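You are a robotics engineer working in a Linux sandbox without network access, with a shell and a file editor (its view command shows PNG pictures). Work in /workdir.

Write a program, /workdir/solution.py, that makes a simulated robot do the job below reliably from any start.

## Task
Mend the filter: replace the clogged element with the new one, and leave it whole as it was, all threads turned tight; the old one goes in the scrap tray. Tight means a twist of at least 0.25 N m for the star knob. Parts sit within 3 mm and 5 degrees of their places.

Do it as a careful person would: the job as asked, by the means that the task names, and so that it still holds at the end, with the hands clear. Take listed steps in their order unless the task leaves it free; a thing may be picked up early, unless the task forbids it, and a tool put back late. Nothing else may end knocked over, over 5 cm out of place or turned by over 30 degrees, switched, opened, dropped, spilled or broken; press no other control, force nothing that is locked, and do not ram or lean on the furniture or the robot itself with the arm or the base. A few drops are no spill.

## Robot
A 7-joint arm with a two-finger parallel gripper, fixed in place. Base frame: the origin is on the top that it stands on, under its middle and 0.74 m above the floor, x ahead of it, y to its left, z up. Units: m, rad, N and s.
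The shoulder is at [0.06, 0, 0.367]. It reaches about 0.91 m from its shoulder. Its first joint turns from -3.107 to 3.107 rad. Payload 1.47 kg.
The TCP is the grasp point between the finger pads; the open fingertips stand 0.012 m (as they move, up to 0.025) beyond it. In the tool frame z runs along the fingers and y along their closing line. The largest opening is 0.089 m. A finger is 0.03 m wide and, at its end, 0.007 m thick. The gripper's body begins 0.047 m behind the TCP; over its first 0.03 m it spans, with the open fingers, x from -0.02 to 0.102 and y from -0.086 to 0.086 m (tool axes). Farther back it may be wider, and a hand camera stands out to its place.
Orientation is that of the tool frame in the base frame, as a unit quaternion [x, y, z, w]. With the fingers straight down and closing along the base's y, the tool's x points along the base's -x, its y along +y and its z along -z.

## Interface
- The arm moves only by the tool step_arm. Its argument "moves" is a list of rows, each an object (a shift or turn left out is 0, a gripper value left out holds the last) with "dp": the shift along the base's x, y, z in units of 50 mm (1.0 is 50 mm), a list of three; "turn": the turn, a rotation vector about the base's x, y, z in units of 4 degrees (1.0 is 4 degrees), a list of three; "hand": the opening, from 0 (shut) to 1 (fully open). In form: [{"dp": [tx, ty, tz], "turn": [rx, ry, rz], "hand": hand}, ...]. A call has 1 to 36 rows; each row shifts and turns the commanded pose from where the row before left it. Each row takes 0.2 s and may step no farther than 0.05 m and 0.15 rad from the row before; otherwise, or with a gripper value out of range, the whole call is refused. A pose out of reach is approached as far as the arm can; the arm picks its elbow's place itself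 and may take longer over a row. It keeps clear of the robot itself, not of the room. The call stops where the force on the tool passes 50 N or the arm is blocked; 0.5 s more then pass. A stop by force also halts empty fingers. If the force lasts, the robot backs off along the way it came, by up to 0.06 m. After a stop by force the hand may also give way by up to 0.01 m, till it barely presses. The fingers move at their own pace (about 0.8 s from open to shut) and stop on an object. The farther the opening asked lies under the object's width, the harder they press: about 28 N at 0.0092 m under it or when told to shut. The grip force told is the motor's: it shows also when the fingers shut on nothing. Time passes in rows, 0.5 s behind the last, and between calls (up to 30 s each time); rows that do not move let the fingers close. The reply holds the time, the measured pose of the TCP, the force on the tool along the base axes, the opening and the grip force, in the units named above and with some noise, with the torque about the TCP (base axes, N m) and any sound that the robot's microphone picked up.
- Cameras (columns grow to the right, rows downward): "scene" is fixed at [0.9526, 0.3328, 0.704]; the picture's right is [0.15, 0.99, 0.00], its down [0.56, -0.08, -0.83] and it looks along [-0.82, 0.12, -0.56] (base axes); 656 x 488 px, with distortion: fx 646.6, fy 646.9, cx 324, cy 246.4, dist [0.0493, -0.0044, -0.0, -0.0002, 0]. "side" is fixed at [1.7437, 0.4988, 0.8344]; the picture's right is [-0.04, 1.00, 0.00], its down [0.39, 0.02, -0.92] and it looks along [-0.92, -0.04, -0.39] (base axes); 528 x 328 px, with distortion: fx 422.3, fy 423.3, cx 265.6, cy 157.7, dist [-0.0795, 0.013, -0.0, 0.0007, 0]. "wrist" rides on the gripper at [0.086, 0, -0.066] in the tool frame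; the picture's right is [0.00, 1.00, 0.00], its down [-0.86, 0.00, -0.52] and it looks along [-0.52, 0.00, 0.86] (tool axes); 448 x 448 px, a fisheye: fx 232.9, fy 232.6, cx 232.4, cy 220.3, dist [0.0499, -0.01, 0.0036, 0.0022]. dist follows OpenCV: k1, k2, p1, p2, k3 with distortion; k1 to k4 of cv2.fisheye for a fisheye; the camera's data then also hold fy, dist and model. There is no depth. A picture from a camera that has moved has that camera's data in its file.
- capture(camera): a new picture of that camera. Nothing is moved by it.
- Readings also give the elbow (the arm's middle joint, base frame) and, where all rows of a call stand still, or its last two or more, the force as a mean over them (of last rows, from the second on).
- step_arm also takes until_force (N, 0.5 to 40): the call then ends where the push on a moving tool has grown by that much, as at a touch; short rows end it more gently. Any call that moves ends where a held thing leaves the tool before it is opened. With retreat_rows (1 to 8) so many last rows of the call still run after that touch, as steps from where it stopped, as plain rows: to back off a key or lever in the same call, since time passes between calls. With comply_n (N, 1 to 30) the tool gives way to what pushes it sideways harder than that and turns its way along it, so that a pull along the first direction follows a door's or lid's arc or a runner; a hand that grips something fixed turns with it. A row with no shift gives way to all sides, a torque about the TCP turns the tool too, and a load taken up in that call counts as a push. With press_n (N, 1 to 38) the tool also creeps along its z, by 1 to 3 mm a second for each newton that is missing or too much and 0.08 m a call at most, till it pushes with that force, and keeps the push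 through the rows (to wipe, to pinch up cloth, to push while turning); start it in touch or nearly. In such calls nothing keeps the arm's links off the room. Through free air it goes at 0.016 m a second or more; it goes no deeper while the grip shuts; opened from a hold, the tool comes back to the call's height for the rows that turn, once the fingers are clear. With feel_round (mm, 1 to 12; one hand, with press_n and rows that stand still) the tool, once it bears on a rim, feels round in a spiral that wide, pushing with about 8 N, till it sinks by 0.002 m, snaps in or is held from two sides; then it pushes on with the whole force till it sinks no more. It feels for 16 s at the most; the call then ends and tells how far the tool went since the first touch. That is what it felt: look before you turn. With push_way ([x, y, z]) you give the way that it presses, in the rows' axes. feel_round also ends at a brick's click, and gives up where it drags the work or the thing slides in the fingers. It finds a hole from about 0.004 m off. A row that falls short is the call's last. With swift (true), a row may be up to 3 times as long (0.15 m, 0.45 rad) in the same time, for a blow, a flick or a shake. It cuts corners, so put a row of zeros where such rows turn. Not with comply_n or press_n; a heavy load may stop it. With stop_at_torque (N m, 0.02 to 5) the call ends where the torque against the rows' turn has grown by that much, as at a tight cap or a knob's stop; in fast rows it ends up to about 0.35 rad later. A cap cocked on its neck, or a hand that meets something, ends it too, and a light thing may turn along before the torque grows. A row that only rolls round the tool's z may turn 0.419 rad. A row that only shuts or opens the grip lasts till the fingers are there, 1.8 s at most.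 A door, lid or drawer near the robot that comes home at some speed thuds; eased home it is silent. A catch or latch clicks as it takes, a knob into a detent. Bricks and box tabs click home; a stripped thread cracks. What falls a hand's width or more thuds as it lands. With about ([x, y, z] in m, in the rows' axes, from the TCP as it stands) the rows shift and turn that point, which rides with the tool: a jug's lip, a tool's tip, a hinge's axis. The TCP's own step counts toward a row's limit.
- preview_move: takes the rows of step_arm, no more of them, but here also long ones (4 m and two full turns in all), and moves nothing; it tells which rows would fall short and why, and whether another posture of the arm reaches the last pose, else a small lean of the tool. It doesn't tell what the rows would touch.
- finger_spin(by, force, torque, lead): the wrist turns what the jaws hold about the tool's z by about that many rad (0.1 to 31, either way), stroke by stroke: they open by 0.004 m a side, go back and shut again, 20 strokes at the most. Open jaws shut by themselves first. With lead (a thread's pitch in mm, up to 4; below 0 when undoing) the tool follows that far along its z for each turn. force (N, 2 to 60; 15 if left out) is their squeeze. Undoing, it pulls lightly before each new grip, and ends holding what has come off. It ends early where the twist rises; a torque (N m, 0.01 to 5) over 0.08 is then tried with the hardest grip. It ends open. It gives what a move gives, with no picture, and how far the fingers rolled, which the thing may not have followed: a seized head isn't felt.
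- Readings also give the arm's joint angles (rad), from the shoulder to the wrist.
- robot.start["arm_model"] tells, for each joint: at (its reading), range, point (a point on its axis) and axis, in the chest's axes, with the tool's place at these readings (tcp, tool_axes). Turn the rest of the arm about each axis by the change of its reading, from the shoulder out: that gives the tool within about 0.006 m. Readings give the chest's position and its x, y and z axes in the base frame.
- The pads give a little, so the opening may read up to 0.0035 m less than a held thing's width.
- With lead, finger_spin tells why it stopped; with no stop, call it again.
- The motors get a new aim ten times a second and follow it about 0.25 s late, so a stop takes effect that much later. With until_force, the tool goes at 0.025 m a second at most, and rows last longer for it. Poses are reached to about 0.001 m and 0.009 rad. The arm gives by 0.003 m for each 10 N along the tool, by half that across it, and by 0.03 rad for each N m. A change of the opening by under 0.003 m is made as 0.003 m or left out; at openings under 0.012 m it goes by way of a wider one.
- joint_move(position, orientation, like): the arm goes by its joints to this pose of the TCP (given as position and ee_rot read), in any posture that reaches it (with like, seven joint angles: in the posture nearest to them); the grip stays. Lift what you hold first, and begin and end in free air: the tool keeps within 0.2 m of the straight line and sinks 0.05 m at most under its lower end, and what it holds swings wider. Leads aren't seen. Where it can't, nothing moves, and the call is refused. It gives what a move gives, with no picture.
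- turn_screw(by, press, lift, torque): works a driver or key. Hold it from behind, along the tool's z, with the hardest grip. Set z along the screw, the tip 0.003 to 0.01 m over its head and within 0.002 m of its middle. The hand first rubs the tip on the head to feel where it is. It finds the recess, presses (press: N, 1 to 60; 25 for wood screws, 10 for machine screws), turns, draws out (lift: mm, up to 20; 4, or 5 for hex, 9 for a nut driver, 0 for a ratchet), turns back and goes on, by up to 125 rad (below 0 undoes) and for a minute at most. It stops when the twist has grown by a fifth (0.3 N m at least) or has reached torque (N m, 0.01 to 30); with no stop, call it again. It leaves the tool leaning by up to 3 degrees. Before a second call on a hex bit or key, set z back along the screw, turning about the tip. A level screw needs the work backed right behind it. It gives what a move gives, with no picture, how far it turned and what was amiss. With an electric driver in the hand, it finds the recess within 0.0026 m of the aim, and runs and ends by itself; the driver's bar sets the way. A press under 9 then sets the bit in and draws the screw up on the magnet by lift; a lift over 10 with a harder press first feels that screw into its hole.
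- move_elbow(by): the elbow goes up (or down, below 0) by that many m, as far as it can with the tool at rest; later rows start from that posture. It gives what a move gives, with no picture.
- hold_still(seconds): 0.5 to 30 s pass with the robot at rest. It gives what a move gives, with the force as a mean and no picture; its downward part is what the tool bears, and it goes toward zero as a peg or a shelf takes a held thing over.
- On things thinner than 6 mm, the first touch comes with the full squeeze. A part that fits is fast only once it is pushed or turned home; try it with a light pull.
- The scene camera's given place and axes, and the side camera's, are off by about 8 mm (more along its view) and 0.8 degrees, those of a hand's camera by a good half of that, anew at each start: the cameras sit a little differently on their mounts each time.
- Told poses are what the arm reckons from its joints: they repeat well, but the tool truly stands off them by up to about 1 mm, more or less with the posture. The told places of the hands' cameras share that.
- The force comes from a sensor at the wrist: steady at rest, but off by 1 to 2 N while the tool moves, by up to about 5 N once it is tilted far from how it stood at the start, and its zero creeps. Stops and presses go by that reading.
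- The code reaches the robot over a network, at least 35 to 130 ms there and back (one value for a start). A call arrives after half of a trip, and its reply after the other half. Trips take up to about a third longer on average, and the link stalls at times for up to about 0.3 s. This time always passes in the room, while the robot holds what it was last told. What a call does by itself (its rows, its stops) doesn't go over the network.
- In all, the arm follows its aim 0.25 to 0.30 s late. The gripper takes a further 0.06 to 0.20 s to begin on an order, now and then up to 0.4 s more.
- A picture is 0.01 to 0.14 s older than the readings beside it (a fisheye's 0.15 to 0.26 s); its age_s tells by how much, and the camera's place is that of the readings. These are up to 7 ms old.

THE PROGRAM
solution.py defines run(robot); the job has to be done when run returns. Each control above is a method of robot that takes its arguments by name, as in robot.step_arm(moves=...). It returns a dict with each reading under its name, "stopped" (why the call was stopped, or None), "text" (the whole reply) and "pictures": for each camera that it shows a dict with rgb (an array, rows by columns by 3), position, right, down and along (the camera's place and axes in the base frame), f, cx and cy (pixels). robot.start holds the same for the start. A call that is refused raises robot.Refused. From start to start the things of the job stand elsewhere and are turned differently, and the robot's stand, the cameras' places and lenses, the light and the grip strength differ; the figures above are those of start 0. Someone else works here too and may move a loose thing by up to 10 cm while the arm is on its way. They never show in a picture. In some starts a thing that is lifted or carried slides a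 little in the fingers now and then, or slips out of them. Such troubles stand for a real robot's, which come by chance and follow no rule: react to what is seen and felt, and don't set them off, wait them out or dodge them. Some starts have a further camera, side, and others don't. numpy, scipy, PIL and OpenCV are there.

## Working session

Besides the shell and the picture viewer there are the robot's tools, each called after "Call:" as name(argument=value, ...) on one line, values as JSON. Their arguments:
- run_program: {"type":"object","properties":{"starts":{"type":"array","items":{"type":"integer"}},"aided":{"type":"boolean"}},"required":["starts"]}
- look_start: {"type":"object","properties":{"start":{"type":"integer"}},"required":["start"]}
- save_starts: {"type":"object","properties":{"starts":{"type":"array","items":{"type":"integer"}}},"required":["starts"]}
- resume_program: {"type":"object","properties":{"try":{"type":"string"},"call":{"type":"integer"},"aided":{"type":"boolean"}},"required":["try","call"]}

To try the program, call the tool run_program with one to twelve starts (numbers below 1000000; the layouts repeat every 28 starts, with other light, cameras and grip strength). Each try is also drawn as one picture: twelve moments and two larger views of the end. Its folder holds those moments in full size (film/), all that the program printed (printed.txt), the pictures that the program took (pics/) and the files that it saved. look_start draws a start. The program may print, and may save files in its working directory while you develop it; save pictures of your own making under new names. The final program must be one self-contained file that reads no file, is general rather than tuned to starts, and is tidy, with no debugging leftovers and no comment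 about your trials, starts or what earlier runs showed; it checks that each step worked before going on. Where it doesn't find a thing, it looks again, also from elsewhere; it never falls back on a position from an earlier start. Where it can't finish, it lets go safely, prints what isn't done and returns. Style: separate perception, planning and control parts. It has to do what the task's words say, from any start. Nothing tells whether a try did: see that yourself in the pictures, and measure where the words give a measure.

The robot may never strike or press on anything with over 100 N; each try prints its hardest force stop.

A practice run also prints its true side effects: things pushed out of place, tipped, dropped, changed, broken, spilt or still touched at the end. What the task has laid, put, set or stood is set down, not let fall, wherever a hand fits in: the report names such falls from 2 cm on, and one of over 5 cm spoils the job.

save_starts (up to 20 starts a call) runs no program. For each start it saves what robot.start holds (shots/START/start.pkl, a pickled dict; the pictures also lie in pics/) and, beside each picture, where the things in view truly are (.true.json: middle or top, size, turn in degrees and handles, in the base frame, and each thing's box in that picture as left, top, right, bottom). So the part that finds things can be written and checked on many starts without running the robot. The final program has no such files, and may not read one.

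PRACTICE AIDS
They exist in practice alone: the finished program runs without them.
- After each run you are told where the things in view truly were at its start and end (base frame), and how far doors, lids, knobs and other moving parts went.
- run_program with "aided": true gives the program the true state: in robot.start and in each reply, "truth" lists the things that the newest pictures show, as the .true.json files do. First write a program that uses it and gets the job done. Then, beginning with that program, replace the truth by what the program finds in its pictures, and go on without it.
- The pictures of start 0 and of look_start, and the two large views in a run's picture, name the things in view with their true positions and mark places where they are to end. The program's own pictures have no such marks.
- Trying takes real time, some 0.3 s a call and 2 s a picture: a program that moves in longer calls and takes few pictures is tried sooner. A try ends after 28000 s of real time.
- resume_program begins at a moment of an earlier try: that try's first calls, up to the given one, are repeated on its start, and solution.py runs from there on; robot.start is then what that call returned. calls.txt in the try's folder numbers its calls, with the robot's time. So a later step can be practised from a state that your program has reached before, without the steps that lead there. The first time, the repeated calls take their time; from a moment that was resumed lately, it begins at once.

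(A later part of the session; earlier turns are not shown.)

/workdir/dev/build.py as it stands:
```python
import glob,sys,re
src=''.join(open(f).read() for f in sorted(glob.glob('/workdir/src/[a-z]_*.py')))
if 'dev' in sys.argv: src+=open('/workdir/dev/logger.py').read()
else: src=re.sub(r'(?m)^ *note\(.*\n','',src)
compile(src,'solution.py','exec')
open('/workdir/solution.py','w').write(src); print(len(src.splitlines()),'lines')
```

```bash
cd /workdir && cat src/d_find.py
```

```text
def grid(centre, half, step):
    """Points on the bench's plane, in a square round the centre."""
    line = np.arange(-half, half + step / 2, step)
    return at(centre, 0) + np.stack(np.meshgrid(line, line, [0.0], indexing="ij"), -1)[:, :, 0]


def outline_score(view, hull, places, cue):
    """How well the cue fills the hull's outline and ends at it, for the hull shifted
    to each place. Also gives the share of the outline that is in the picture."""
    pixels = view.project(places[:, None] + hull)
    angles = np.arange(10) * np.pi / 5
    ways = np.stack([np.cos(angles), np.sin(angles)], -1)
    rim = np.take_along_axis(pixels, (pixels @ ways.T).argmax(1)[..., None], 1)
    rim = np.concatenate([rim, (rim + np.roll(rim, -1, 1)) / 2], 1)
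    ways = np.vstack([ways, unit(ways + np.roll(ways, -1, 0))])
    middle = rim.mean(1, keepdims=True)
    size = np.linalg.norm(rim - middle, axis=-1).min(1)[:, None, None]
    inside = np.concatenate([middle + share * (rim - middle) for share in (0.35, 0.8)], 1)
    outside = rim + ways * (1.5 + 0.15 * size)

    def mean(samples):
        shown = view.sample(view.valid, samples)
        return (view.sample(view.cues[cue], samples) * shown).sum(1) / (shown.sum(1) + 1), shown.mean(1)

    (filled, shown), (spilt, _) = mean(inside), mean(outside)
    return filled - 0.8 * spilt, shown


def bore_score(view, part, places):
    """How much each place looks like a standing element: a dark bore in a lighter, even ring."""
    top = places[:, None] + part.height * UP
    bore = view.project(top + part.ring(0, 0.004, 5))
    ring = view.project(top + part.ring(0, 0.015, 10))
    around = view.sample(view.levels["dark"], ring)
    contrast = view.sample(view.levels["dark"], bore).mean(1) - around.max(1)
    coloured = sum(view.sample(view.cues[cue], ring).mean(1) for cue in ("blue", "red", "brass"))
    return ramp(contrast, 0, 1.0) * (1 - coloured), view.sample(view.valid, ring).min(1)


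def best_places(views, places, look_at, scorer, hidden=None, count=4, apart=0.02):
    """The best-scoring places, as (score, place). A view counts only where it
    shows the point `look_at` above the place."""
    total, weight = np.zeros(len(places)), np.zeros(len(places))
    for view in views:
        score, shown = scorer(view, places)
        shown = shown * (shown > 0.4)
        if hidden is not None:
            likely = score > 0.1
            shown[likely] *= ~hidden(places[likely] + look_at, view.camera.p)
        total, weight = total + score * shown, weight + shown
    scores, found = total / (weight + 0.3), []
    while len(found) < count and len(scores) and scores.max() > 0.12:
        best = scores.argmax()
        found.append((float(scores[best]), places[best]))
        scores = np.where(np.linalg.norm(places - places[best], axis=1) < apart, -1, scores)
    return found


def showing(views, places, offsets, cue):
    """The places at which some view shows the cue at most of the offsets."""
    places = places.reshape(-1, 3)
    return places[np.max([view.cue_at(cue, places[:, None] + offsets)[0].mean(1) for view in views], 0) > 0.4]


def snap(pose, corners, views, cue, sign=1):
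    """Slides and turns the pose on the bench till the cue (times the sign) falls most
    across the sides of a flat polygon, given by its corners."""
    ends = np.roll(corners, -1, 0)
    points = corners + np.linspace(0.05, 0.95, 14)[:, None, None] * (ends - corners)
    outward = unit((corners + ends) / 2 - corners.mean(0)) * np.array([0.002, 0.005, 0.012])[:, None, None, None]

    def moved(x):
        return pose @ Pose(at(0.01 * x, 0), rot(0.04 * x[2] * UP))

    def cost(x):
        total = 0.0
        for view in views:
            (inner, shown), (outer, also) = (view.cue_at(cue, moved(x).to_outer(points + side * outward)) for side in (-1, 1))
            total += sign * ((outer - inner) * shown * also).sum()
        return total

    return moved(minimize(cost, np.zeros(3), method="Nelder-Mead",
                          options={"initial_simplex": np.eye(4, 3), "xatol": 0.03, "fatol": 1, "maxfev": 150}).x)


def find_filter(views, centre=(0, 0), half=0.9, least=0.3):
    """Likely places of the closed filter, best first: a blue bowl under a dark knob."""
    bowl = BOWL.hull() * [1, 1, 0.88] + (BOWL.seat_z + 0.012) * UP
    knob = KNOB.ring(KNOB.seat_z + 0.018, 0.008, 6)

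    def scorer(view, places):
        score, shown = outline_score(view, bowl, places, "blue")
        return score + 0.3 * view.cue_at("dark", places[:, None] + knob)[0].mean(1), shown

    places = showing(views, grid(centre, half, 0.005), BOWL.ring(0.135, 0.027, 6), "blue")
    return [place for score, place in best_places(views, places, 0.1 * UP, scorer, count=3, apart=0.05) if score > least]


def find_tray(views, centre, half):
    """The red tray's pose, or None."""
    hull = box(*[(-size / 2, size / 2) for size in TRAY_SIZE[:2]], (0, TRAY_SIZE[2]))
    places = showing(views, grid(centre, half, 0.006), CAP.ring(0.02, 0.04, 6), "red")
    found = []
    for R in (rot(turn * UP) for turn in np.arange(12) * np.pi / 12):
        def scorer(view, places):
            return outline_score(view, hull @ R.T, places, "red")
        found += [(score, Pose(place, R)) for score, place in best_places(views, places, 0.02 * UP, scorer, count=1)]
    score, pose = max(found, key=lambda item: item[0], default=(0, None))
    return snap(pose, hull[[1, 3, 7, 5]], views, "red") if score > 0.4 else None


def find_base(views, axis):
    """The pose of the filter's base; its x runs through the two brass ports."""
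    ports = box((-0.064, -0.054, 0.054, 0.064), (-0.005, 0.005), (0.032,))
    poses = [Pose(axis, rot(turn * UP)) for turn in np.radians(np.arange(0, 180, 2))]
    scores = [sum(view.cue_at("brass", pose.to_outer(ports))[0].sum() for view in views) for pose in poses]
    return poses[ndimage.gaussian_filter1d(scores, 2, mode="wrap").argmax()]


class BenchMap:
    """The bench top seen from above: where its wood is bare, and where paper shows."""
    STEP, HALF = 0.005, 0.6

    def __init__(self, views, centre):
        self.views, self.points = views, grid(centre, self.HALF, self.STEP)
        wood, shown = map(np.array, zip(*(view.cue_at("wood", self.points) for view in views)))
        paper = np.array([view.cue_at("paper", self.points)[0] for view in views])
        self.seen = shown.any(0)
        self.wood = cv2.medianBlur((wood * shown).max(0), 3)
        self.paper = (paper * shown).sum(0) / np.maximum(shown.sum(0), 1) * (1 - self.wood)
        self.room = ndimage.distance_transform_edt(np.pad(self.wood > 0.5, 1))[1:-1, 1:-1] * self.STEP

    def leaflet(self):
        """The pose of the middle of the leaflet's front edge (its y runs to the back), or None."""
        half = LEAFLET_SIZE[0] / 2
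        offsets, best = grid((0, 0), half + 0.04, self.STEP), (0.05, None)
        wood = np.where(self.seen, self.wood, 0.2).astype(np.float32)
        paper = np.where(self.seen, self.paper, 0.3).astype(np.float32)

        def mean(image, mask):
            return np.maximum(cv2.filter2D(image, -1, (mask / mask.sum()).astype(np.float32),
                                           borderType=cv2.BORDER_CONSTANT), 0)

        for R in (rot(turn * UP) for turn in np.radians(np.arange(0, 360, 3))):
            x, y, _ = np.moveaxis(offsets @ R, -1, 0)
            across, front = np.abs(x) < half, (y > 0.002) & (y < 0.03)
            score = mean(wood, across & (y < 0) & (y > -0.02)) * mean(paper, across & (y > 0) & (y < 0.025))
            score *= mean(1 - wood, across & (y > 0) & (y < 0.12))
            for side in (-1, 1):
                score *= mean(wood, (side * x > half + 0.008) & (side * x < half + 0.04) & front)
            score *= (self.points - self.points.mean((0, 1))) @ R[:, 1] > 0  # it faces the filter
            if score.max() > best[0]:
                best = (score.max(), Pose(self.points[np.unravel_index(score.argmax(), score.shape)], R))
        return best[1] and snap(best[1], LEAFLET_FACE, self.views, "wood", -1)


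def fit_turned(part, pose, views, freedom, reaches=(7, 4, 2, 1.5)):
    """Fits a part near that pose, from each turn of its lobes. Gives its pose and the share confirmed."""
    starts = [Pose(pose.p, pose.R @ rot(turn * UP)) for turn in (KNOB_TURNS if part.lobe_depth else (0.0,))]
    return max((fit_part(part, start, views, freedom, reaches) for start in starts), key=lambda fit: fit[1])


def outline_places(part, pose, views, places, hidden, count):
    """The best places, as (score, place), by which to shift the pose so that the part's colour fills it."""
    def scorer(view, places):
        return outline_score(view, pose.to_outer(part.hull()), places, part.colour)
    return best_places(views, places, pose.to_outer(part.height * UP) * UP + 0.01 * UP, scorer, hidden, count)


def standing_fits(part, views, centre, half, bench):
    """Fits, as (pose, share confirmed), of the part standing upright in that square."""
    if part in ELEMENTS:
        places = showing(views, bench.ground(grid(centre, half, 0.002), part), [part.height * UP], "dark")
        found = best_places(views, places, part.height * UP, lambda v, p: bore_score(v, part, p), bench.hidden)
    else:
        body = part.ring(0.8 * part.height, 0.4 * part.radius, 5)
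        places = showing(views, bench.ground(grid(centre, half, 0.003), part), body, part.colour)
        found = outline_places(part, Pose(np.zeros(3)), views, places, bench.hidden, 4)
    places = [place for _, place in found] + [bench.ground(centre, part)]
    return [fit_turned(part, Pose(place), views, ON_BENCH) for place in places]


def fallen_fits(part, views, centre, half, bench):
    """Fits of the part lying in that square."""
    body = part.ring(part.radius, 0.4 * part.radius, 5)
    places = showing(views, bench.ground(grid(centre, half, 0.15 * part.radius), part), body, part.colour)
    fits = []
    for tilt in part.rests:
        level, found = tilt == np.pi / 2, []
        for turn in np.arange(1 if tilt == np.pi else 8 if level else 16) * np.pi / 8:
            best = outline_places(part, part.resting(tilt, turn), views, places, bench.hidden, 2)
            found += [(score, turn, place) for score, place in best]
        for _, turn, place in sorted(found, key=lambda item: -item[0])[:3]:
            for way in (turn, turn + np.pi) if level else (turn,):
                pose = part.resting(tilt, way).shifted(place)
                fits.append(fit_turned(FALLEN[part], pose, views, np.vstack([ON_BENCH, [0, 0, 0, *0.3 * pose.axis]])))
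    return fits


def rod_fits(part, views, axis):
    """Fits of the part on the rod, at its seat or caught above it."""
    heights = np.linspace(part.seat_z, ROD_TOP, 1 + int((ROD_TOP - part.seat_z) / 0.007))
    return [fit_turned(part, Pose(at(axis, height)), views, ON_ROD) for height in heights]


def propped_fits(part, views, fits, bench):
    """The best of the fits, let free to rise and lean, where something there could prop the part up."""
    starts = [pose for pose, _ in sorted(fits, key=lambda fit: -fit[1])[:4]]
    for pose, share in (fit_part(FALLEN[part], pose, views, TUMBLED, (10, 7, 4, 2, 1.5)) for pose in starts):
        hull = pose.to_outer(part.hull())
        if hull[:, 2].min() > -0.002 and -0.004 < bench.distance(hull, ignore=[part]).min() < 0.002:
            yield pose, share - 0.12


def best_fit(fits, least):
    pose, share = max(fits, key=lambda fit: fit[1], default=(None, 0))
    return pose if share > least else None


def find_standing(part, views, centre, half, bench):
    """The pose of the part where it stands upright in that square, or None."""
    return best_fit(standing_fits(part, views, centre, half, bench), 0.55)


def part_fits(part, views, centre, half, bench):
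    """Fits of the part in that square, whichever way it stands or lies, but not where another part is."""
    others = [other.middle(pose) for other, pose in bench.parts.items() if other != part and not bench.on_rod(pose)]

    def apart(fits):
        return [fit for fit in fits if all(np.linalg.norm(part.middle(fit[0]) - other) > 0.02 for other in others)]

    upright = part if part in ELEMENTS else FALLEN[part]
    fits = apart(standing_fits(upright, views, centre, half, bench) + fallen_fits(part, views, centre, half, bench))
    fits += apart(propped_fits(part, views, fits, bench))
    if np.abs(bench.axis - centre)[:2].max() < half:
        fits += rod_fits(replace(part, grazing=upright.grazing), views, bench.axis)
    return fits


def find_part(part, views, centre, half, bench):
    """The pose of the part in that square, or None."""
    pose = best_fit(part_fits(part, views, centre, half, bench), 0.55)
    return flipped(part, pose) if pose and part in ELEMENTS and pose.tilt > 2.5 else pose


def axis_from_grips(grips, guess):
    """The rod's axis from grips on the knob, given as (tool pose, force). While the thread holds
    the knob, the middle of the fingers lies over the rod along their closing line."""
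    ways = np.array([tool.R[:2, 1] for tool, _ in grips])
    offsets = [tool.R[:2, 1] @ (tool.p + 0.0001 * force - guess)[:2] for tool, force in grips]
    return guess + at(np.linalg.solve(ways.T @ ways + 0.2 * np.eye(2), ways.T @ offsets), 0)
```

```bash
cd /workdir && cat src/e_plan.py src/f_arm.py
```

```text
# ---------------------------------------------------------------------------
# Planning
# ---------------------------------------------------------------------------

SHOULDER = np.array([0.06, 0.0, 0.367])
ARM_LENGTH, WRIST_LENGTH, WRIST_OFFSET = 0.649, 0.247, 0.076
FULL_GAP = 0.0888
MAX_TWIST = np.radians(152)
LEANS = np.radians([0, 12, 24, 36])
STEEP_LEANS = np.radians(np.arange(-35, 66, 5))
SURVEY_HEIGHT = 0.36


def box_distance(points, low, high):
    beyond = np.maximum(np.asarray(low) - points, points - np.asarray(high))
    return np.linalg.norm(np.maximum(beyond, 0), axis=-1) + np.minimum(beyond.max(-1), 0)


def cylinder_distance(points, radius, height):
    flat = np.stack([np.hypot(points[..., 0], points[..., 1]), points[..., 2]], -1)
    return box_distance(flat, (-radius, 0), (radius, height))


class Bench:
    """What is known of the things on the bench."""

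    def __init__(self, base, chart, leaflet):
        self.base, self.chart, self.leaflet = base, chart, leaflet
        self.axis = base.p      # the foot of the rod's axis
        self.tray = None
        self.parts = {}
        self.failed_grips = []  # tool poses from which a part could not be seen or taken

    def fixed_distance(self, points):
        """The distance from each point to the filter's base and rod, the robot's stand and the leaflet."""
        local = self.base.to_inner(points)
        distances = [box_distance(local, -size * [1, 1, 0], size) for size in (PLATE + 0.004 * UP, PORTS)]
        distances += [cylinder_distance(local, BASE_RADIUS, BASE_HEIGHT), cylinder_distance(local, 0.004, ROD_TOP),
                      box_distance(points, (-0.25, -0.19, 0), (0.17, 0.19, 0.105))]
        if self.leaflet is not None:
            local, (width, depth, height) = self.leaflet.to_inner(points), LEAFLET_SIZE
            face = local @ [0, -0.89, 0.455]
            distances.append(np.maximum(box_distance(local, (-width / 2, 0, 0), (width / 2, depth, height)), face))
        return np.min(distances, 0)

    def distance(self, points, ignore=()):
        """The distance from each point to the nearest thing."""
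        distances = [self.fixed_distance(points)]
        if self.tray is not None:
            half = TRAY_SIZE * [0.5, 0.5, 1]
            local = self.tray.to_inner(points)
            hollow = box_distance(local, -half * [1, 1, 0] + 0.004, half + [-0.004, -0.004, 1])
            distances.append(np.maximum(box_distance(local, -half * [1, 1, 0], half), -hollow))
        distances += [cylinder_distance(pose.to_inner(points), part.radius, part.height)
                      for part, pose in self.parts.items() if part not in ignore]
        return np.min(distances, 0)

    def hidden(self, points, eye):
        """Which points lie in or behind the fixed things, seen from the eye."""
        steps = np.linspace(0, 0.4, 40)[:, None, None] * unit(eye - points)
        return (self.fixed_distance(points + steps) < 0).any(0)

    def on_rod(self, pose):
        """Whether a part at that pose has its bore round the rod, or over it."""
        return pose.tilt < 0.35 and np.linalg.norm((pose.to_outer((ROD_TOP - pose.p[2]) * UP) - self.axis)[:2]) < 0.012

    def over_tray(self, places):
        return (np.abs(self.tray.to_inner(places)[..., :2]) < TRAY_SIZE[:2] / 2).all(-1)

    def ground(self, places, part):
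        """The points under those places on which the part would rest: on the bench,
        the tray's floor, the filter's plate or what is on the rod."""
        local = self.base.to_inner(places)
        heights = PLATE[2] * (np.abs(local[..., :2]) < PLATE[:2]).all(-1)
        if self.tray is not None:
            heights = heights + TRAY_FLOOR * self.over_tray(places)
        for other, pose in self.parts.items():
            if other != part and self.on_rod(pose):
                over = np.hypot(local[..., 0], local[..., 1]) < other.radius
                heights = np.maximum(heights, over * (pose.p[2] + other.height))
        return places * [1, 1, 0] + heights[..., None] * UP

    def in_tray(self, part):
        middle = part.middle(self.parts[part])
        return bool(self.over_tray(middle) and middle[2] < part.height / 2 + 0.012)

    def stands(self, part):
        """Whether the part stands upright on the bench or in the tray."""
        pose = self.parts[part]
        return pose.tilt < 0.1 and pose.p[2] < TRAY_FLOOR + 0.002

    def room_round(self, part):
        return self.distance(self.parts[part].to_outer(part.hull()), ignore=[part]).min()

    def failures_at(self, tool, angle=np.pi):
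        """How many grips have failed near that pose, turned from it by that angle at most."""
        return sum(np.linalg.norm(other.p - tool.p) < 0.02 and np.linalg.norm(rotvec(other.R.T @ tool.R)) <= angle
                   for other in self.failed_grips)

    def shift_axis(self, axis):
        """Takes a better measure of the rod's axis, for the parts on the rod too."""
        self.parts = {part: Pose(at(axis, pose.p[2]), pose.R) if self.on_rod(pose) else pose
                      for part, pose in self.parts.items()}
        self.axis = axis

    def seat_of(self, part):
        return at(self.axis, part.seat_z)

    def tray_places(self):
        return self.tray.to_outer(box((0, -0.03, 0.03), (0, -0.015, 0.015), (TRAY_FLOOR,)))


def forearm_points(tool):
    """Points under the wrist's joints and the forearm."""
    back = unit(at(SHOULDER - tool.p, 0))
    knuckle = tool.p - WRIST_LENGTH * tool.axis + WRIST_OFFSET * unit(back - (back @ tool.axis) * tool.axis)
    return np.array([knuckle + step * back + (0.25 * step - 0.05) * UP + side * np.cross(UP, back)
                     for step in (0, 0.08, 0.16) for side in (-0.04, 0.04)])


def hand_points(tool, gap, held=None):
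    """Points on the hand, the forearm and what is held, given as (part, grip), also if that has slid."""
    points = [tool.to_outer(gripper_points(gap)), forearm_points(tool)]
    if held is not None:
        part, grip = held
        hull = (tool @ grip).to_outer(part.hull())
        points += [hull, hull - part.slide * UP]
    return np.vstack(points)


def tool_pose(place, yaw, lean=0.0):
    """The fingers point down, the camera stands towards `yaw`, and the fingertips lean that way."""
    return Pose(np.array(place, float), rot(yaw * UP) @ rot([0, -lean, 0]) @ np.diag([1.0, -1.0, -1.0]))


def azimuth(place):
    return float(np.arctan2(place[1], place[0] - SHOULDER[0]))


def stance(tool):
    """A tool pose as seen from the shoulder: azimuth, distance, height, wrist twist and lean."""
    yaw = np.arctan2(tool.R[0, 1], -tool.R[1, 1])
    return np.array([azimuth(tool.p), np.linalg.norm((tool.p - SHOULDER)[:2]), tool.p[2],
                     wrap(azimuth(tool.p) - yaw), np.arctan2(tool.axis @ heading(yaw), -tool.axis[2])])


def from_stance(values):
    angle, distance, height, twist, lean = values
    return tool_pose(at(SHOULDER + distance * heading(angle), height), angle - twist, lean)


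def spare_reach(tool):
    """How much farther the arm could stretch at that pose."""
    offset = tool.p - WRIST_LENGTH * tool.axis - SHOULDER
    along = offset @ tool.axis
    return ARM_LENGTH - np.hypot(along, np.linalg.norm(offset - along * tool.axis) - WRIST_OFFSET)


def within_reach(tool):
    """The pose, drawn towards the robot as far as the arm's length asks."""
    while spare_reach(tool) < 0.012:
        tool = tool.shifted(0.005 * unit(at(SHOULDER - tool.p, 0)))
    return tool


def line(start, end, step=0.045, turn=0.14):
    """The rows' poses on the straight way between two poses."""
    shift, rotation = end.p - start.p, rotvec(end.R @ start.R.T)
    count = int(max(1, np.ceil(np.linalg.norm(shift) / step), np.ceil(np.linalg.norm(rotation) / turn)))
    return [Pose(start.p + share * shift, rot(share * rotation) @ start.R) for share in np.arange(1, count + 1) / count]


def sweep(start, end):
    """The rows' poses on a way round the robot's stand that keeps the wrist within its range."""
    first, last = stance(start), stance(end)
    change = np.abs(last - first)
    count = int(np.ceil(max(np.hypot(change[0] * max(first[1], last[1]), np.hypot(change[1], change[2])) / 0.04,
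                            (change[0] + change[3] + change[4]) / 0.135, 1)))
    poses = [start] + [from_stance(first + share * (last - first)) for share in np.arange(1, count) / count] + [end]
    return [pose for a, b in zip(poses, poses[1:]) for pose in line(a, b)]


def route(bench, start, end, gap, held=None):
    """Rows' poses from start to end: up, across at the lowest height that clears everything, and down."""
    lowest, room = max(start.p[2], end.p[2]), 0.006
    if np.linalg.norm((end.p - start.p)[:2]) > 0.04:
        below = max(pose.p[2] - hand_points(pose, gap, held)[:, 2].min() for pose in (start, end))
        tallest = NEW.height if held and held[0] == BOWL else BOWL.height
        lowest, room = max(lowest, below + tallest + 0.006), 0.012  # over anything that may have been moved
    for height in np.arange(lowest, max(lowest, 0.43) + 0.001, 0.008):
        up, over = (within_reach(Pose(at(pose.p, height), pose.R)) for pose in (start, end))
        across = sweep(up, over)
        points = np.vstack([hand_points(pose, gap, held) for pose in across])
        if min(bench.distance(points).min(), points[:, 2].min()) > room:
            return line(start, up) * bool(height > start.p[2]) + across + line(over, end) * bool(height > end.p[2])
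    raise Trouble("there is no clear way for the arm")


def opening_for(part):
    return min(FULL_GAP, part.grip_width + 0.028)


def grip_pose(part, pose, yaw, lean):
    """The tool's pose for a grip on the part with that yaw and lean, clear of what the part rests on."""
    tool = tool_pose(pose.to_outer(part.pinch_z * UP), yaw, lean)
    tool = tool.shifted((part.pinch_z - part.grip_z) * tool.axis)
    tips = tool.to_outer(box((-0.015, 0.015), (0,), (fingertip_reach(part.grip_width),)))
    return tool.shifted(max(0.0, pose.to_outer(part.hull())[:, 2].min() + 0.003 - tips[:, 2].min()) * UP)


def clears_bench(tool, part):
    """Whether the hand, holding the part, stays off the bench top."""
    points = gripper_points(part.grip_width)
    return bool((tool.to_outer(points)[:, 2] > np.where(points[:, 2] > -0.02, 0.0015, 0.007)).all())


def pose_cost(bench, tool, part):
    """How awkward it is to come down to that pose with open fingers; infinite where it can't be done."""
    _, distance, _, twist, lean = stance(tool)
    cramped = distance - WRIST_LENGTH * np.sin(lean) * np.cos(twist) < 0.2 or forearm_points(tool)[:, 2].min() < 0.02
    stretched = min(spare_reach(tool), spare_reach(tool.shifted(0.10 * UP))) < 0.012
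    if abs(twist) > MAX_TWIST or cramped or stretched or not clears_bench(tool, part):
        return np.inf
    points = hand_points(tool, opening_for(part))
    room = bench.distance(np.vstack([points, points + 0.03 * UP]), ignore=[part]).min()
    if room < 0.002:
        return np.inf
    return 0.3 * abs(twist) + 4 * abs(lean) + 4 * (1 - min(room, 0.03) / 0.03) ** 2 + 3 * bench.failures_at(tool, 0.7)


def setting_pose(part, grip, place, yaw, tilt=0.0):
    """The tool's pose, with that yaw, in which a part held so rests on the place with that tilt."""
    upright = np.arctan2(grip.axis[0], -grip.axis[2])
    R = tool_pose(place, yaw, upright - np.sign(upright) * tilt).R
    lowest = (grip.to_outer(part.hull()) @ R.T)[:, 2].min()
    return Pose(place - at(R @ part.middle(grip), lowest), R)


def foot_heading(pose):
    return np.arctan2(-pose.axis[1], -pose.axis[0])


def best_setting(bench, part, grip, places, tilt=0.0):
    """The cost and the tool's pose of the best way to set a held part down at one of the places.
    A part that is laid down has to be handy for the next grip."""
    def cost(tool):
        total, pose = pose_cost(bench, tool, part), tool @ grip
        if tilt > part.rights_itself and np.isfinite(total):
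            if bench.distance(pose.to_outer(part.hull())).min() < 0.02:
                return np.inf
            total += pose_cost(bench, grip_pose(part, pose, foot_heading(pose), min(0.6 * tilt, 0.95)), part)
        return total

    tools = [setting_pose(part, grip, place, azimuth(place) + twist, tilt)
             for place in places for twist in np.arange(-5, 6) * np.pi / 6]
    return min(((cost(tool), tool) for tool in tools), key=lambda item: item[0])


def grip_yaws(part, pose):
    """Yaws for a grip on a part that stands on one of its ends; the knob is taken across its flats."""
    if part.lobe_depth:
        return pose.yaw + np.pi / 12 + np.arange(12) * np.pi / 6
    return azimuth(pose.p) + np.arange(24) * np.pi / 12


def best_grip(bench, part, pose, goals=()):
    """The tool's pose for the best grip on a standing part that is to go to one of the goals."""
    options = []
    for lean in LEANS:
        tools = [grip_pose(part, pose, yaw, lean) for yaw in grip_yaws(part, pose)]
        onward = best_setting(bench, part, tools[0].inverse() @ pose, goals)[0] if len(goals) else 0.0
        options += [(min(onward, 50) + pose_cost(bench, tool, part), tool) for tool in tools]
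    cost, tool = min(options, key=lambda item: item[0])
    if not np.isfinite(cost):
        raise Trouble(f"the hand finds no room to take the {part.name}")
    return tool


def least_tilt(part, grip):
    """The least tilt at which a part held so can be let go on the bench, and the tool's lean there; or None."""
    for tilt in (0.0, part.rights_itself) + part.rests:
        tool = setting_pose(part, grip, np.zeros(3), 0.0, tilt)
        lean = stance(tool)[4]
        if abs(lean) < STEEP_LEANS[-1] + 0.03 and clears_bench(tool, part):
            return tilt, lean
    return None


def turning_grips(bench, part, lying):
    """Grips on a fallen part, best first, as (tool pose, the part as gripped, its pose, the tilt to set it down with).
    The hand leans one way to take it and the other way to set it down, which turns it towards upright."""
    pinches = np.linspace(part.pinch_z, part.height - part.pinch_z, 5) if part.height > 0.05 else [part.pinch_z]
    spare = (opening_for(part) - part.grip_width) / 2
    options = []
    for pose, pinch in product([lying] + [flipped(part, lying)] * (part in ELEMENTS), pinches):
        gripped = part.gripped_at(pinch)
        yaws = grip_yaws(part, pose) if abs(pose.axis[2]) > 0.97 else foot_heading(pose) + np.array([0, np.pi])
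        for tool in (grip_pose(gripped, pose, yaw, lean) for yaw in yaws for lean in STEEP_LEANS):
            grip = tool.inverse() @ pose
            setting = grip.to_outer(part.hull())[:, 2].min() > -0.044 and least_tilt(part, grip)
            if setting:
                tilt, lean = setting
                onward = 12 * tilt + 4 * abs(lean) + stance(tool)[4] ** 2 + lean ** 2
                for aside in (0, -spare, spare):  # off centre, a finger gets in beside a wall
                    shifted = tool.shifted(aside * tool.R[:, 1])
                    cost = onward + pose_cost(bench, shifted, part) + 3 * bool(aside)
                    options.append((cost, shifted, gripped, pose, tilt))
    return [option[1:] for option in sorted(options, key=lambda item: item[0]) if np.isfinite(option[0])]


def free_spots(bench, part, near):
    """Places on bare bench for the part, best first: near that point, in easy reach and apart from everything."""
    places, room = bench.chart.points[::2, ::2].reshape(-1, 3), bench.chart.room[::2, ::2].reshape(-1)
    places, room = places[room > 0.03], room[room > 0.03]
    room = np.minimum(room, bench.distance(places + 0.01 * UP, ignore=[part]))
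    distance = np.linalg.norm((places - SHOULDER)[:, :2], axis=1)
    costs = np.linalg.norm((places - near)[:, :2], axis=1) + 3 * np.maximum(0.095 - room, 0)
    costs += 2 * np.maximum(np.abs(distance - 0.5) - 0.09, 0)
    costs[(room < part.radius + 0.015) | (distance < 0.3) | (distance > 0.69)] = np.inf
    while np.isfinite(costs.min()):
        place = places[costs.argmin()]
        costs[np.linalg.norm(places - place, axis=1) < 0.05] = np.inf
        yield place


def outlook_over(point):
    """The place high over the bench, in easy reach, from which to look round that point."""
    distance = np.clip(np.linalg.norm((point - SHOULDER)[:2]), 0.3, 0.62)
    return from_stance([azimuth(point), distance, SURVEY_HEIGHT - 0.03, 0, 0]).p


def outlook_places(bench, near):
    """Places from which to look round: over that point first, then round it."""
    around = [near + 0.22 * heading(azimuth(near) + turn) for turn in np.radians([90, -90, 180, 0])]
    places = []
    for place in map(outlook_over, [near] + around + [bench.axis]):
        if all(np.linalg.norm(place - other) > 0.1 for other in places):
            places.append(place)
    return places


# ---------------------------------------------------------------------------
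# Control
# ---------------------------------------------------------------------------

class Arm:
    """Moves the arm and takes pictures. `aim` is the commanded pose, `pose` the measured one."""

    def __init__(self, robot):
        self.robot = robot
        self._read(robot.start)
        self.aim = self.pose
        self.fixed_cameras = sorted(name for name in robot.start["pictures"] if name != "wrist")
        self.mount = self.pose.inverse() @ View(robot.start["pictures"]["wrist"]).told
        self.mount_error = np.zeros(6)

    def _read(self, reply):
        self.pose = Pose(np.array(reply["position"]), Rotation.from_quat(reply["ee_rot"]).as_matrix())
        self.gap, self.stopped = reply["finger_gap"], reply["stopped"]
        self.force, self.torque = np.array(reply["contact_force"]), np.array(reply["torque"])

    def wrist_view(self):
        view = View(self.robot.capture(camera="wrist")["pictures"]["wrist"], self.mount, self.gap)
        view.camera = view.mounted(self.mount_error)
        return view

    def fixed_view(self, name):
        return View(self.robot.capture(camera=name)["pictures"][name])

    def look_round(self, place, direction=1):
        """Four views, a quarter turn apart, from that place close by."""
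        self.move(tool_pose(place, azimuth(place) - direction * 0.75 * np.pi), still=2)
        views = [self.wrist_view()]
        for _ in range(3):
            self.roll(direction * np.pi / 2, still=2)
            views.append(self.wrist_view())
        return views

    @staticmethod
    def _rows(path):
        return [{"dp": ((b.p - a.p) / 0.05).tolist(), "turn": (np.degrees(rotvec(b.R @ a.R.T)).round(6) / 4).tolist()}
                for a, b in zip(path, path[1:])]

    def can_follow(self, poses):
        """Whether the arm would get through the poses; nothing is moved."""
        picked = np.unique(np.linspace(0, len(poses) - 1, 30).round().astype(int))
        with suppress(self.robot.Refused):
            reply = self.robot.preview_move(moves=self._rows([self.aim] + [poses[i] for i in picked]))
            return "fall short" not in reply["text"]
        return True

    def follow(self, poses, gap=None, still=0, **guards):
        """Runs through the poses, a row each. False if the arm was stopped or fell short."""
        poses = list(poses) + [poses[-1]] * still
        for first in range(0, len(poses), 36):
            path = [self.aim] + poses[first:first + 36]
            rows = self._rows(path)
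            if gap is not None:
                rows[0]["hand"] = min(1.0, gap / FULL_GAP)
            self._read(self.robot.step_arm(moves=rows, **guards))
            self.aim = path[-1]
            if self.stopped or np.linalg.norm(self.pose.p - self.aim.p) > 0.008:
                self.aim = self.pose
                return False
        return True

    def move(self, target, **options):
        return self.follow(line(self.aim, target), **options)

    def lift(self, height, **options):
        return self.move(within_reach(self.aim.shifted(height * UP)), **options)

    def trim(self):
        """At rest in free air: takes up part of what lies between the aim and the measured pose."""
        shift, turn = self.pose.p - self.aim.p, rotvec(self.pose.R @ self.aim.R.T)
        self.aim = Pose(self.aim.p + 0.35 * shift, rot(0.35 * turn) @ self.aim.R)

    def feel(self, place, force=3.0, step=0.005):
        """Shifts the TCP slowly to the place, `step` a row. True if something was touched on the way."""
        start = self.aim
        if self.follow(line(start, Pose(place, start.R), step), until_force=force):
            return False
        if "row's line" in (self.stopped or ""):
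            way = unit(place - start.p)
            self.aim = start.shifted(way * ((self.pose.p - start.p) @ way))
        return True

    def lower(self, place, force=3.0, gentle=0.008):
        """Feels its way down, most gently within `gentle` of the place.
        Gives how far above the place it touched, or None if it touched nothing."""
        touched = self.aim.p[2] > place[2] + gentle + 0.001 and self.feel(place + gentle * UP, force)
        touched = touched or self.feel(place - gentle * UP, force, 0.001)
        return self.pose.p[2] - place[2] if touched else None

    def jump(self, target):
        """Goes to a pose in free air, by the joints where it can, so that it arrives with the elbow up."""
        like = [azimuth(target.p), 0.4, 0, 1.7, 0, 1.0, stance(target)[3]]
        try:
            self._read(self.robot.joint_move(position=target.p.tolist(), like=like,
                                             orientation=Rotation.from_matrix(target.R).as_quat().tolist()))
            self.aim = self.pose if self.stopped else target
        except self.robot.Refused:
            self.follow(sweep(self.aim, target), still=2)
        if self.stopped:
            raise Trouble(f"the arm was stopped: {self.stopped}")

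    def set_gap(self, gap):
        self._read(self.robot.step_arm(moves=[{"hand": min(1.0, gap / FULL_GAP)}]))

    def roll(self, angle, shift=0 * UP, **options):
        """Turns the hand about the vertical, anticlockwise from above, and shifts it meanwhile."""
        count = int(np.ceil(abs(angle) / 0.4))
        poses = [Pose(self.aim.p + share * shift, rot(share * angle * UP) @ self.aim.R)
                 for share in np.arange(1, count + 1) / count]
        return self.follow(poses, **options)

    def feel_for_hole(self):
        """Lets what is held feel round for its hole and sink in."""
        self._read(self.robot.step_arm(moves=[{}] * 3, press_n=8, feel_round=4, push_way=[0, 0, -1]))
        self.aim = self.pose

    def tighten(self, torque):
        """Turns what the jaws hold clockwise, and ends open. True if the twist rose to the torque."""
        self._read(self.robot.finger_spin(by=3.0, force=28, torque=torque, lead=PITCH * 1000))
        self.aim = self.pose
        return "torque asked" in (self.stopped or "")
```

```bash
cd /workdir && cat src/g_job.py dev/logger.py
```

```text
class Lost(Exception):
    """A part is not where it was taken to be: it has slipped, or was moved."""


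class Hand:
    """Takes parts, carries them and sets them down."""

    def __init__(self, arm, bench):
        self.arm, self.bench = arm, bench
        self.part = None  # what is held
        self.grip = None  # its pose in the tool frame

    def way_to(self, target, gap=None):
        held = None if self.part is None else (self.part, self.grip)
        return route(self.bench, self.arm.aim, target, gap or self.arm.gap, held)

    def can_come_down_to(self, tool, gap=None):
        with suppress(Trouble):
            return self.arm.can_follow(self.way_to(tool.shifted(0.10 * UP), gap) + [tool])
        return False

    def travel(self, target, gap=None):
        arm = self.arm
        arrived = arm.follow(self.way_to(target, gap), gap=gap, still=2)
        self.check_hold()
        if not arrived:
            raise Trouble(f"the arm did not get through: {arm.stopped or 'out of reach'}")
        arm.trim()

    def check_hold(self):
        if self.part is not None and self.arm.gap < self.part.grip_width - 0.005:
            self.arm.set_gap(0)
            if self.arm.gap < 0.004:
                self.bench.parts[self.part] = Pose(at(self.arm.pose.p, 0))
                note("SLIPPED", self.part.name, self.arm.pose.p)
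                self.part = None
                raise Lost

    def grasp(self, part, pose, tool):
        """Feels its way down to the tool pose and shuts the fingers on the part, taken to be at that pose."""
        arm = self.arm
        if not arm.feel(tool.p, 4):
            arm.set_gap(0)
            if abs(arm.gap - part.grip_width) < 0.005:
                grip = arm.pose.inverse() @ pose
                centred = grip.shifted(-grip.to_outer(part.pinch_z * UP) * [0, 1, 0])
                self.part, self.grip = part, centred
                self.bench.parts.pop(part, None)
                return
            note("MISSED", part.name, arm.gap)
            arm.set_gap(opening_for(part))
        note("NO GRIP", part.name, (arm.pose.p - tool.p) * 1e3)
        self.bench.failed_grips.append(tool)
        raise Lost

    def let_go(self):
        """Opens the fingers and draws them clear."""
        part, pose = self.part, self.arm.pose @ self.grip
        self.arm.set_gap(opening_for(part))
        self.part, self.bench.parts[part] = None, pose
        top = pose.to_outer(part.hull())[:, 2].max()
        self.arm.lift(max(top + 0.045 - self.arm.aim.p[2], 0.02), still=2)

    def take_from_rod(self, part, goals=()):
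        pose = self.bench.parts[part]
        tool = best_grip(self.bench, part, pose, goals)
        self.travel(Pose(at(tool.p, max(ROD_TOP, pose.p[2] + part.height) + 0.05), tool.R), opening_for(part))
        self.grasp(part, pose, tool)
        self.draw_off_rod()

    def rise_over_rod(self, tool):
        """The shift from that pose to where the held part clears the rod, even if it has slid."""
        return (ROD_TOP + self.part.slide + 0.008 - (tool @ self.grip).p[2]) * UP

    def draw_off_rod(self):
        arm = self.arm
        stuck = arm.feel(arm.aim.p + self.rise_over_rod(arm.aim), 12)
        self.check_hold()
        if stuck:
            raise Trouble(f"the {self.part.name} does not come off the rod")

    def take_from_bench(self, part, goals=()):
        """Takes a standing part, and looks at it afresh twice on the way down."""
        arm, bench = self.arm, self.bench
        for rise, half in ((0.10, 0.04), (0.045, 0.012)):
            tool = best_grip(bench, part, bench.parts[part], goals)
            self.travel(tool.shifted(rise * UP), opening_for(part))
            pose = find_standing(part, [arm.wrist_view()], bench.parts[part].p, half, bench)
            note("look", part.name, pose and (pose.p - bench.parts[part].p) * 1e3, np.degrees(stance(tool)[3:]))
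            if pose is None and bench.failures_at(tool) < 2:
                bench.failed_grips.append(tool)
                raise Lost
            bench.parts[part] = pose or bench.parts[part]
        _, _, _, twist, lean = stance(tool)
        tool = grip_pose(part, bench.parts[part], azimuth(tool.p) - twist, lean)
        arm.move(tool.shifted(0.035 * UP))
        self.grasp(part, bench.parts[part], tool)

    def turn_up(self, part):
        """Takes a part that has fallen and sets it down on bare bench, as near upright as one grip allows."""
        lying = self.bench.parts[part]
        part = FALLEN[part] if lying.tilt > 0.5 else part
        for tool, gripped, pose, tilt in turning_grips(self.bench, part, lying)[:20]:
            if self.can_come_down_to(tool, opening_for(part)):
                note("TURN", part.name, np.degrees([pose.tilt, tilt]), np.degrees(stance(tool)[3:]), 'r%.2f pinch %.3f' % (stance(tool)[1], gripped.pinch_z))
                self.travel(tool.shifted(0.10 * UP), opening_for(part))
                self.grasp(gripped, pose, tool)
                return self.park(tilt)
        raise Trouble(f"the hand finds no way to pick up the fallen {part.name}")

    def set_down(self, places, ground, tilt=0.0):
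        """Sets the held part down at one of the places. False, with the part still held, if none will do."""
        arm, part = self.arm, self.part
        cost, tool = best_setting(self.bench, part, self.grip, places, tilt)
        if not np.isfinite(cost) or not self.can_come_down_to(tool):
            return False
        self.travel(tool.shifted(0.10 * UP))
        place = at(part.middle(tool @ self.grip), places[0][2])
        if not shows_bare(arm.wrist_view(), place, part.radius + 0.015, ground, (part, self.grip)):
            note("NOT BARE")
            return False
        arm.move(tool.shifted((part.slide + 0.01) * UP))
        self.check_hold()
        height = arm.lower(tool.p)
        note("stand", part.name, height, np.degrees(stance(tool)[3:]))
        self.check_hold()
        if height is None or height > part.slide + 0.003:
            return False
        self.grip = arm.pose.inverse() @ (tool @ self.grip)
        self.let_go()
        return True

    def park(self, tilt=0.0):
        """Sets the held part down on bare bench."""
        spots = free_spots(self.bench, self.part, self.bench.axis)
        if not any(self.set_down([spot], "wood", tilt) for spot in islice(spots, 40)):
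            raise Trouble(f"there is no room to set the {self.part.name} down")

    def empty(self):
        """Sets down whatever is held: on bare bench or, failing that, straight below."""
        if self.part is not None:
            pose = self.arm.pose @ self.grip
            if not self.bench.on_rod(pose) or pose.p[2] > ROD_TOP + self.part.slide:
                with suppress(Trouble, Lost):
                    self.park((least_tilt(self.part, self.grip) or (0.0,))[0])
        if self.part is not None:
            self.arm.feel(at(self.arm.aim.p, 0.02))
            self.let_go()

    def bring_over_rod(self, tool):
        """Brings the held part over the rod's tip, on its way to that tool pose."""
        above = tool.shifted(self.rise_over_rod(tool))
        self.travel(above)
        self.arm.move(above)
        self.check_hold()

    def put_on_rod(self):
        """Lowers the held part over the rod. True if it then sits on its seat."""
        arm, part, seat = self.arm, self.part, self.bench.seat_of(self.part)
        cost, tool = best_setting(self.bench, part, self.grip, [seat])
        if not np.isfinite(cost):
            return False
        self.bring_over_rod(tool)
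        height = arm.lower(tool.p, 4)
        note("seat", part.name, height, (arm.pose.p - tool.p) * 1e3, np.degrees(stance(tool)[3:]))
        self.check_hold()
        for _ in range(2):
            if height is not None and height > 0.006:
                arm.feel_for_hole()
                note("FELT", (arm.pose.p - tool.p) * 1e3, arm.stopped)
                self.check_hold()
                arm.move(arm.aim.shifted(0.0015 * UP))
                height = arm.lower(at(arm.aim.p, tool.p[2]), 4)
                self.check_hold()
        if height is None or part.seat_z + height > ROD_TOP - 0.005:
            self.draw_off_rod()
            return False
        self.let_go()
        return self.sits_home(part)

    def sits_home(self, part):
        """Measures by touch, with a finger on either side of the rod, whether the part is down on its seat."""
        arm, gap, seat = self.arm, 0.015, self.bench.seat_of(part)
        top = seat + (part.height + fingertip_reach(gap)) * UP
        above = at(seat, max(top[2] + 0.02, ROD_TOP + 0.045))
        self.travel(tool_pose(above, azimuth(seat)), gap)
        height = arm.lower(top, 3, 0.005)
        note("probe", part.name, None if height is None else height * 1e3)
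        arm.move(Pose(above, arm.aim.R))
        self.bench.parts[part] = Pose(seat + (height or 0.0) * UP)
        return height is not None and abs(height) < 0.002


class Screwing:
    """Turns the star knob off the rod and on again, in strokes of the wrist."""
    STROKE = np.radians(240)
    RISE = PITCH * STROKE / (2 * np.pi) * UP
    MOST_STROKES = 18
    SNUG = 0.15
    TIGHT = 0.6  # asked of the wrist; the knob is tight from 0.25 N m on

    def __init__(self, hand):
        self.hand, self.arm, self.bench = hand, hand.arm, hand.bench

    def thread_holds(self):
        """Pulls lightly at the knob. If the thread doesn't hold it, it ends lifted."""
        start = self.arm.aim
        holds = self.arm.feel(start.p + 0.008 * UP, 5, 0.002)
        self.hand.check_hold()
        if holds:
            self.arm.move(start)
        return holds

    def regrip(self, back=0.0, level=None):
        """Opens, rolls back by that angle to the rod's axis at that level, and shuts again."""
        self.arm.set_gap(0.05)
        if back:
            self.arm.roll(back, at(self.bench.axis, level) - self.arm.aim.p, still=1)
        self.arm.set_gap(0)
        self.hand.check_hold()

    def undo(self):
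        """Ends with the knob in the hand, clear of the rod. The grips on the way measure the rod's axis."""
        arm, hand, knob = self.arm, self.hand, self.bench.parts[KNOB]
        yaw = azimuth(knob.p) - self.STROKE / 2
        tool = grip_pose(KNOB, knob, yaw + wrap(knob.yaw + np.pi / 12 - yaw, np.pi / 6), 0)
        hand.travel(tool.shifted(0.04 * UP), opening_for(KNOB))
        hand.grasp(KNOB, knob, tool)
        grips, first_axis = [], self.bench.axis
        for _ in range(self.MOST_STROKES):
            grips.append((arm.pose, arm.force))
            arm.roll(self.STROKE, self.RISE)
            grips.append((arm.pose, arm.force))
            if not self.thread_holds():
                note("undone", len(grips) // 2, arm.gap, (self.bench.axis - first_axis) * 1e3)
                return hand.draw_off_rod()
            self.bench.shift_axis(axis_from_grips(grips, first_axis))
            self.regrip(-self.STROKE, arm.aim.p[2])
        raise Trouble("the star knob does not come off")

    def start_thread(self, tool):
        """Sets the held knob on the rod's tip and turns it till the thread holds it."""
        arm = self.arm
        for attempt in range(4):
            self.hand.bring_over_rod(tool)
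            height = arm.lower(tool.p, 2.5, 0.012)
            note("knob down", None if height is None else height * 1e3, arm.force)
            self.hand.check_hold()
            if height is None:
                break
            if attempt % 2:
                self.regrip()  # let go for a moment, a cocked knob settles straight
            arm.roll(-self.STROKE, -self.RISE, stop_at_torque=self.SNUG)
            if self.thread_holds():
                return True
            note("NOT CAUGHT")
        self.hand.draw_off_rod()
        return False

    def do_up(self):
        """Screws the held knob on. True if it then is tight and down on the bowl."""
        arm, hand, axis = self.arm, self.hand, self.bench.axis
        tool = setting_pose(KNOB, hand.grip, at(axis, ROD_TOP), azimuth(axis) + self.STROKE / 2)
        if abs(stance(tool)[4]) > 0.04 or not self.start_thread(tool):
            return False
        for stroke in range(1, self.MOST_STROKES):
            self.regrip(self.STROKE, max(ROD_TOP - stroke * self.RISE[2], KNOB.seat_z) + KNOB.grip_z)
            if not arm.roll(-self.STROKE, -self.RISE, stop_at_torque=self.SNUG):
                break
        note("snug", stroke + 1, arm.stopped, (arm.pose @ hand.grip).p[2])
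        tight = any(arm.tighten(self.TIGHT) for _ in range(3))
        note("tight", tight, arm.stopped)
        hand.let_go()
        return tight and hand.sits_home(KNOB)


class Job:
    """The steps in their order. Each tells whether it has worked."""
    MOST_TRIES, MOST_TROUBLES = 12, 2

    def __init__(self, robot):
        self.arm = Arm(robot)
        self.bench = self.hand = None
        self.to_do = [("unscrew the star knob", KNOB, self.set_aside),
                      ("take the bowl off", BOWL, self.set_aside),
                      ("take the brass cap off", CAP, self.set_aside),
                      ("put the clogged element in the scrap tray", OLD, self.scrap),
                      ("fit the new element", NEW, self.fit),
                      ("fit the brass cap", CAP, self.fit),
                      ("fit the bowl", BOWL, self.fit),
                      ("screw the star knob on tight", KNOB, self.screw_on)]

    def filter_guesses(self):
        """Places where the fixed cameras, and then the hand's on a tour, seem to show the filter."""
        for name in self.arm.fixed_cameras:
            yield from find_filter([self.arm.fixed_view(name)], least=0.45)
        for angle in np.radians([0, 45, 90, -45, -90]):
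            self.arm.follow(sweep(self.arm.aim, from_stance([angle, 0.42, SURVEY_HEIGHT, 0, 0])), still=2)
            yield from find_filter([self.arm.wrist_view()])

    def measure_filter(self):
        """Finds the filter and calibrates the hand's camera on it. Gives the knob's pose and views from high above."""
        arm = self.arm
        for guess in self.filter_guesses():
            above = within_reach(tool_pose(at(guess, SURVEY_HEIGHT), azimuth(guess) - 0.75 * np.pi))
            arm.jump(above)
            high = arm.look_round(above.p)
            for place in find_filter(high, guess, 0.12, least=0.22):
                if calibrate(high, place)[2] > 0.5:
                    error, knob, share = calibrate(high + arm.look_round(at(place, 0.21), -1), place)
                    note("calibrated", knob.p, share)
                    if share > 0.5:
                        arm.mount_error = error
                        return knob, high
                    arm.lift(SURVEY_HEIGHT - 0.21)
        raise Trouble("the filter was not found")

    def survey(self):
        """Maps the bench round the filter, and finds the tray and the new element."""
        knob, views = self.measure_filter()
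        chart = BenchMap(views, knob.p)
        self.bench = bench = Bench(find_base(views, at(knob.p, 0)), chart, chart.leaflet())
        self.hand = Hand(self.arm, bench)
        bench.parts = {part: Pose(bench.seat_of(part)) for part in (OLD, CAP, BOWL)} | {KNOB: knob}
        bench.tray = find_tray(views, knob.p, 0.5) or self.search_tray(knob.p)
        bench.parts[NEW] = find_standing(NEW, views, knob.p, 0.45, bench) or self.search(NEW, knob.p)
        note("survey", knob.p, bench.tray.p, bench.parts[NEW].p)

    def look_round(self, place):
        self.hand.travel(tool_pose(place, azimuth(place) - 0.75 * np.pi), FULL_GAP)
        return self.arm.look_round(place)

    def search_tray(self, near):
        for place in outlook_places(self.bench, near):
            if tray := find_tray(self.look_round(place), place, 0.4):
                return tray
        raise Trouble("the scrap tray was not found")

    def search(self, part, near):
        """Looks for the part from above that point, then from places round it, and measures it from close by."""
        for place in outlook_places(self.bench, near):
            pose = find_part(part, self.look_round(place), place, 0.3, self.bench)
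            if pose and np.linalg.norm(outlook_over(pose.p) - place) > 0.12:
                pose = find_part(part, self.look_round(outlook_over(pose.p)), pose.p, 0.08, self.bench)
            note("SEARCH", part.name, pose and part.middle(pose), pose and np.degrees(pose.tilt))
            if pose:
                return pose
        raise Trouble(f"the {part.name} was not found")

    def look_for(self, part):
        self.bench.parts[part] = self.search(part, part.middle(self.bench.parts[part]))

    def take(self, part, goals=()):
        if self.bench.on_rod(self.bench.parts[part]):
            if part == KNOB:
                Screwing(self.hand).undo()
            else:
                self.hand.take_from_rod(part, goals)
        elif self.bench.stands(part):
            self.hand.take_from_bench(part, goals)
        else:
            self.hand.turn_up(part)
            raise Lost

    def set_aside(self, part):
        if not self.bench.stands(part) or self.bench.room_round(part) < 0.03:
            self.take(part)
            self.hand.park()
        return True

    def scrap(self, part):
        bench = self.bench
        if not bench.in_tray(part):
            self.take(part, bench.tray_places())
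            if not self.hand.set_down(bench.tray_places(), "red"):
                self.hand.park()
                bench.tray = self.search_tray(bench.tray.p)
                return False
            views = self.look_round(outlook_over(bench.tray.p))
            bench.tray = find_tray(views, bench.tray.p, 0.15) or bench.tray
            bench.parts[part] = find_part(part, views, bench.parts[part].p, 0.1, bench) or bench.parts[part]
            note("in tray", bench.in_tray(part), bench.tray.to_inner(bench.parts[part].p) * 1e3)
        return bench.in_tray(part)

    def fit(self, part):
        self.take(part, [self.bench.seat_of(part)])
        return self.hand.put_on_rod()

    def screw_on(self, part):
        self.take(part, [at(self.bench.axis, ROD_TOP)])
        return Screwing(self.hand).do_up()

    def carry_out(self, part, step):
        """Tries a step till it has worked. Between tries the part is set down and looked for afresh."""
        troubles = 0
        for _ in range(self.MOST_TRIES):
            try:
                with suppress(Lost):
                    if step(part):
                        return
            except Trouble as trouble:
                note("TROUBLE", trouble)
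                troubles += 1
                if troubles > self.MOST_TROUBLES:
                    raise trouble
            self.hand.empty()
            self.look_for(part)
        raise Trouble(f"the {part.name} could not be brought to its place")

    def do(self):
        self.survey()
        while self.to_do:
            self.carry_out(*self.to_do[0][1:])
            self.to_do.pop(0)

    def back_off(self):
        """Sets down what is held and draws the hand clear."""
        if self.hand is not None:
            self.hand.empty()
        self.arm.lift(0.08)


def run(robot):
    job = Job(robot)
    try:
        job.do()
        outcome = "The filter is mended."
    except (Trouble, robot.Refused) as reason:
        note("GAVE UP", reason)
        outcome = f"Stopped, since {reason}. Not done: " + "; ".join(words for words, _, _ in job.to_do) + "."
    with suppress(robot.Refused):
        job.back_off()
    print(outcome)


import pickle as _pickle, traceback as _tb, os as _os, zlib as _zlib
_NOTES = []
_ROBOT = None
def _fmt(x):
    if isinstance(x, np.ndarray): return '[' + ' '.join('%.4f' % v if abs(x).max() < 1.0 else '%.2f' % v for v in x.ravel()) + ']'
    if isinstance(x, float): return '%.3f' % x
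    return str(x)[:110]
def note(*a):
    line = '%3d %5.1f ' % (_ROBOT.n, _ROBOT.time) + ' '.join(map(_fmt, a))
    if _ROBOT.replay: print(line)
    else: open('notes.txt', 'a').write(line + '\n')
def _pack(reply):
    reply = dict(reply)
    reply['pictures'] = {k: dict(v, rgb=cv2.imencode('.png', v['rgb'])[1]) for k, v in (reply.get('pictures') or {}).items()}
    return reply
class _Logged:
    replay = False
    def __init__(s, robot):
        s.r = robot; s.start = robot.start; s.Refused = robot.Refused; s.n = 0; s.time = robot.start['time']
        s.f = open('log.pkl', 'wb'); _pickle.dump(('start', {}, _pack(s.start)), s.f)
    def __getattr__(s, name):
        def call(**kw):
            try: reply = getattr(s.r, name)(**kw)
            except s.Refused as e:
                _pickle.dump((name, kw, str(e)), s.f); s.f.flush(); note('REFUSED', name, str(e)); raise
            s.n += 1; s.time = reply.get('time', s.time)
            _pickle.dump((name, kw, _pack(reply)), s.f); s.f.flush()
            return reply
        return call
_run = run
def run(robot):
    global _ROBOT
    _ROBOT = robot if getattr(robot, 'replay', False) is True else _Logged(robot)
    try: _run(_ROBOT)
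    except Exception:
        if _ROBOT.replay: raise
        note('EXC'); open('notes.txt', 'a').write(_tb.format_exc()); print(_tb.format_exc()[-500:])
```

```bash
cd /workdir && python3 dev/build.py dev && cat dev/inject.py >> solution.py && python3 -c "import ast;ast.parse(open('solution.py').read())" && echo ok
```

```text
1670 lines
ok
```

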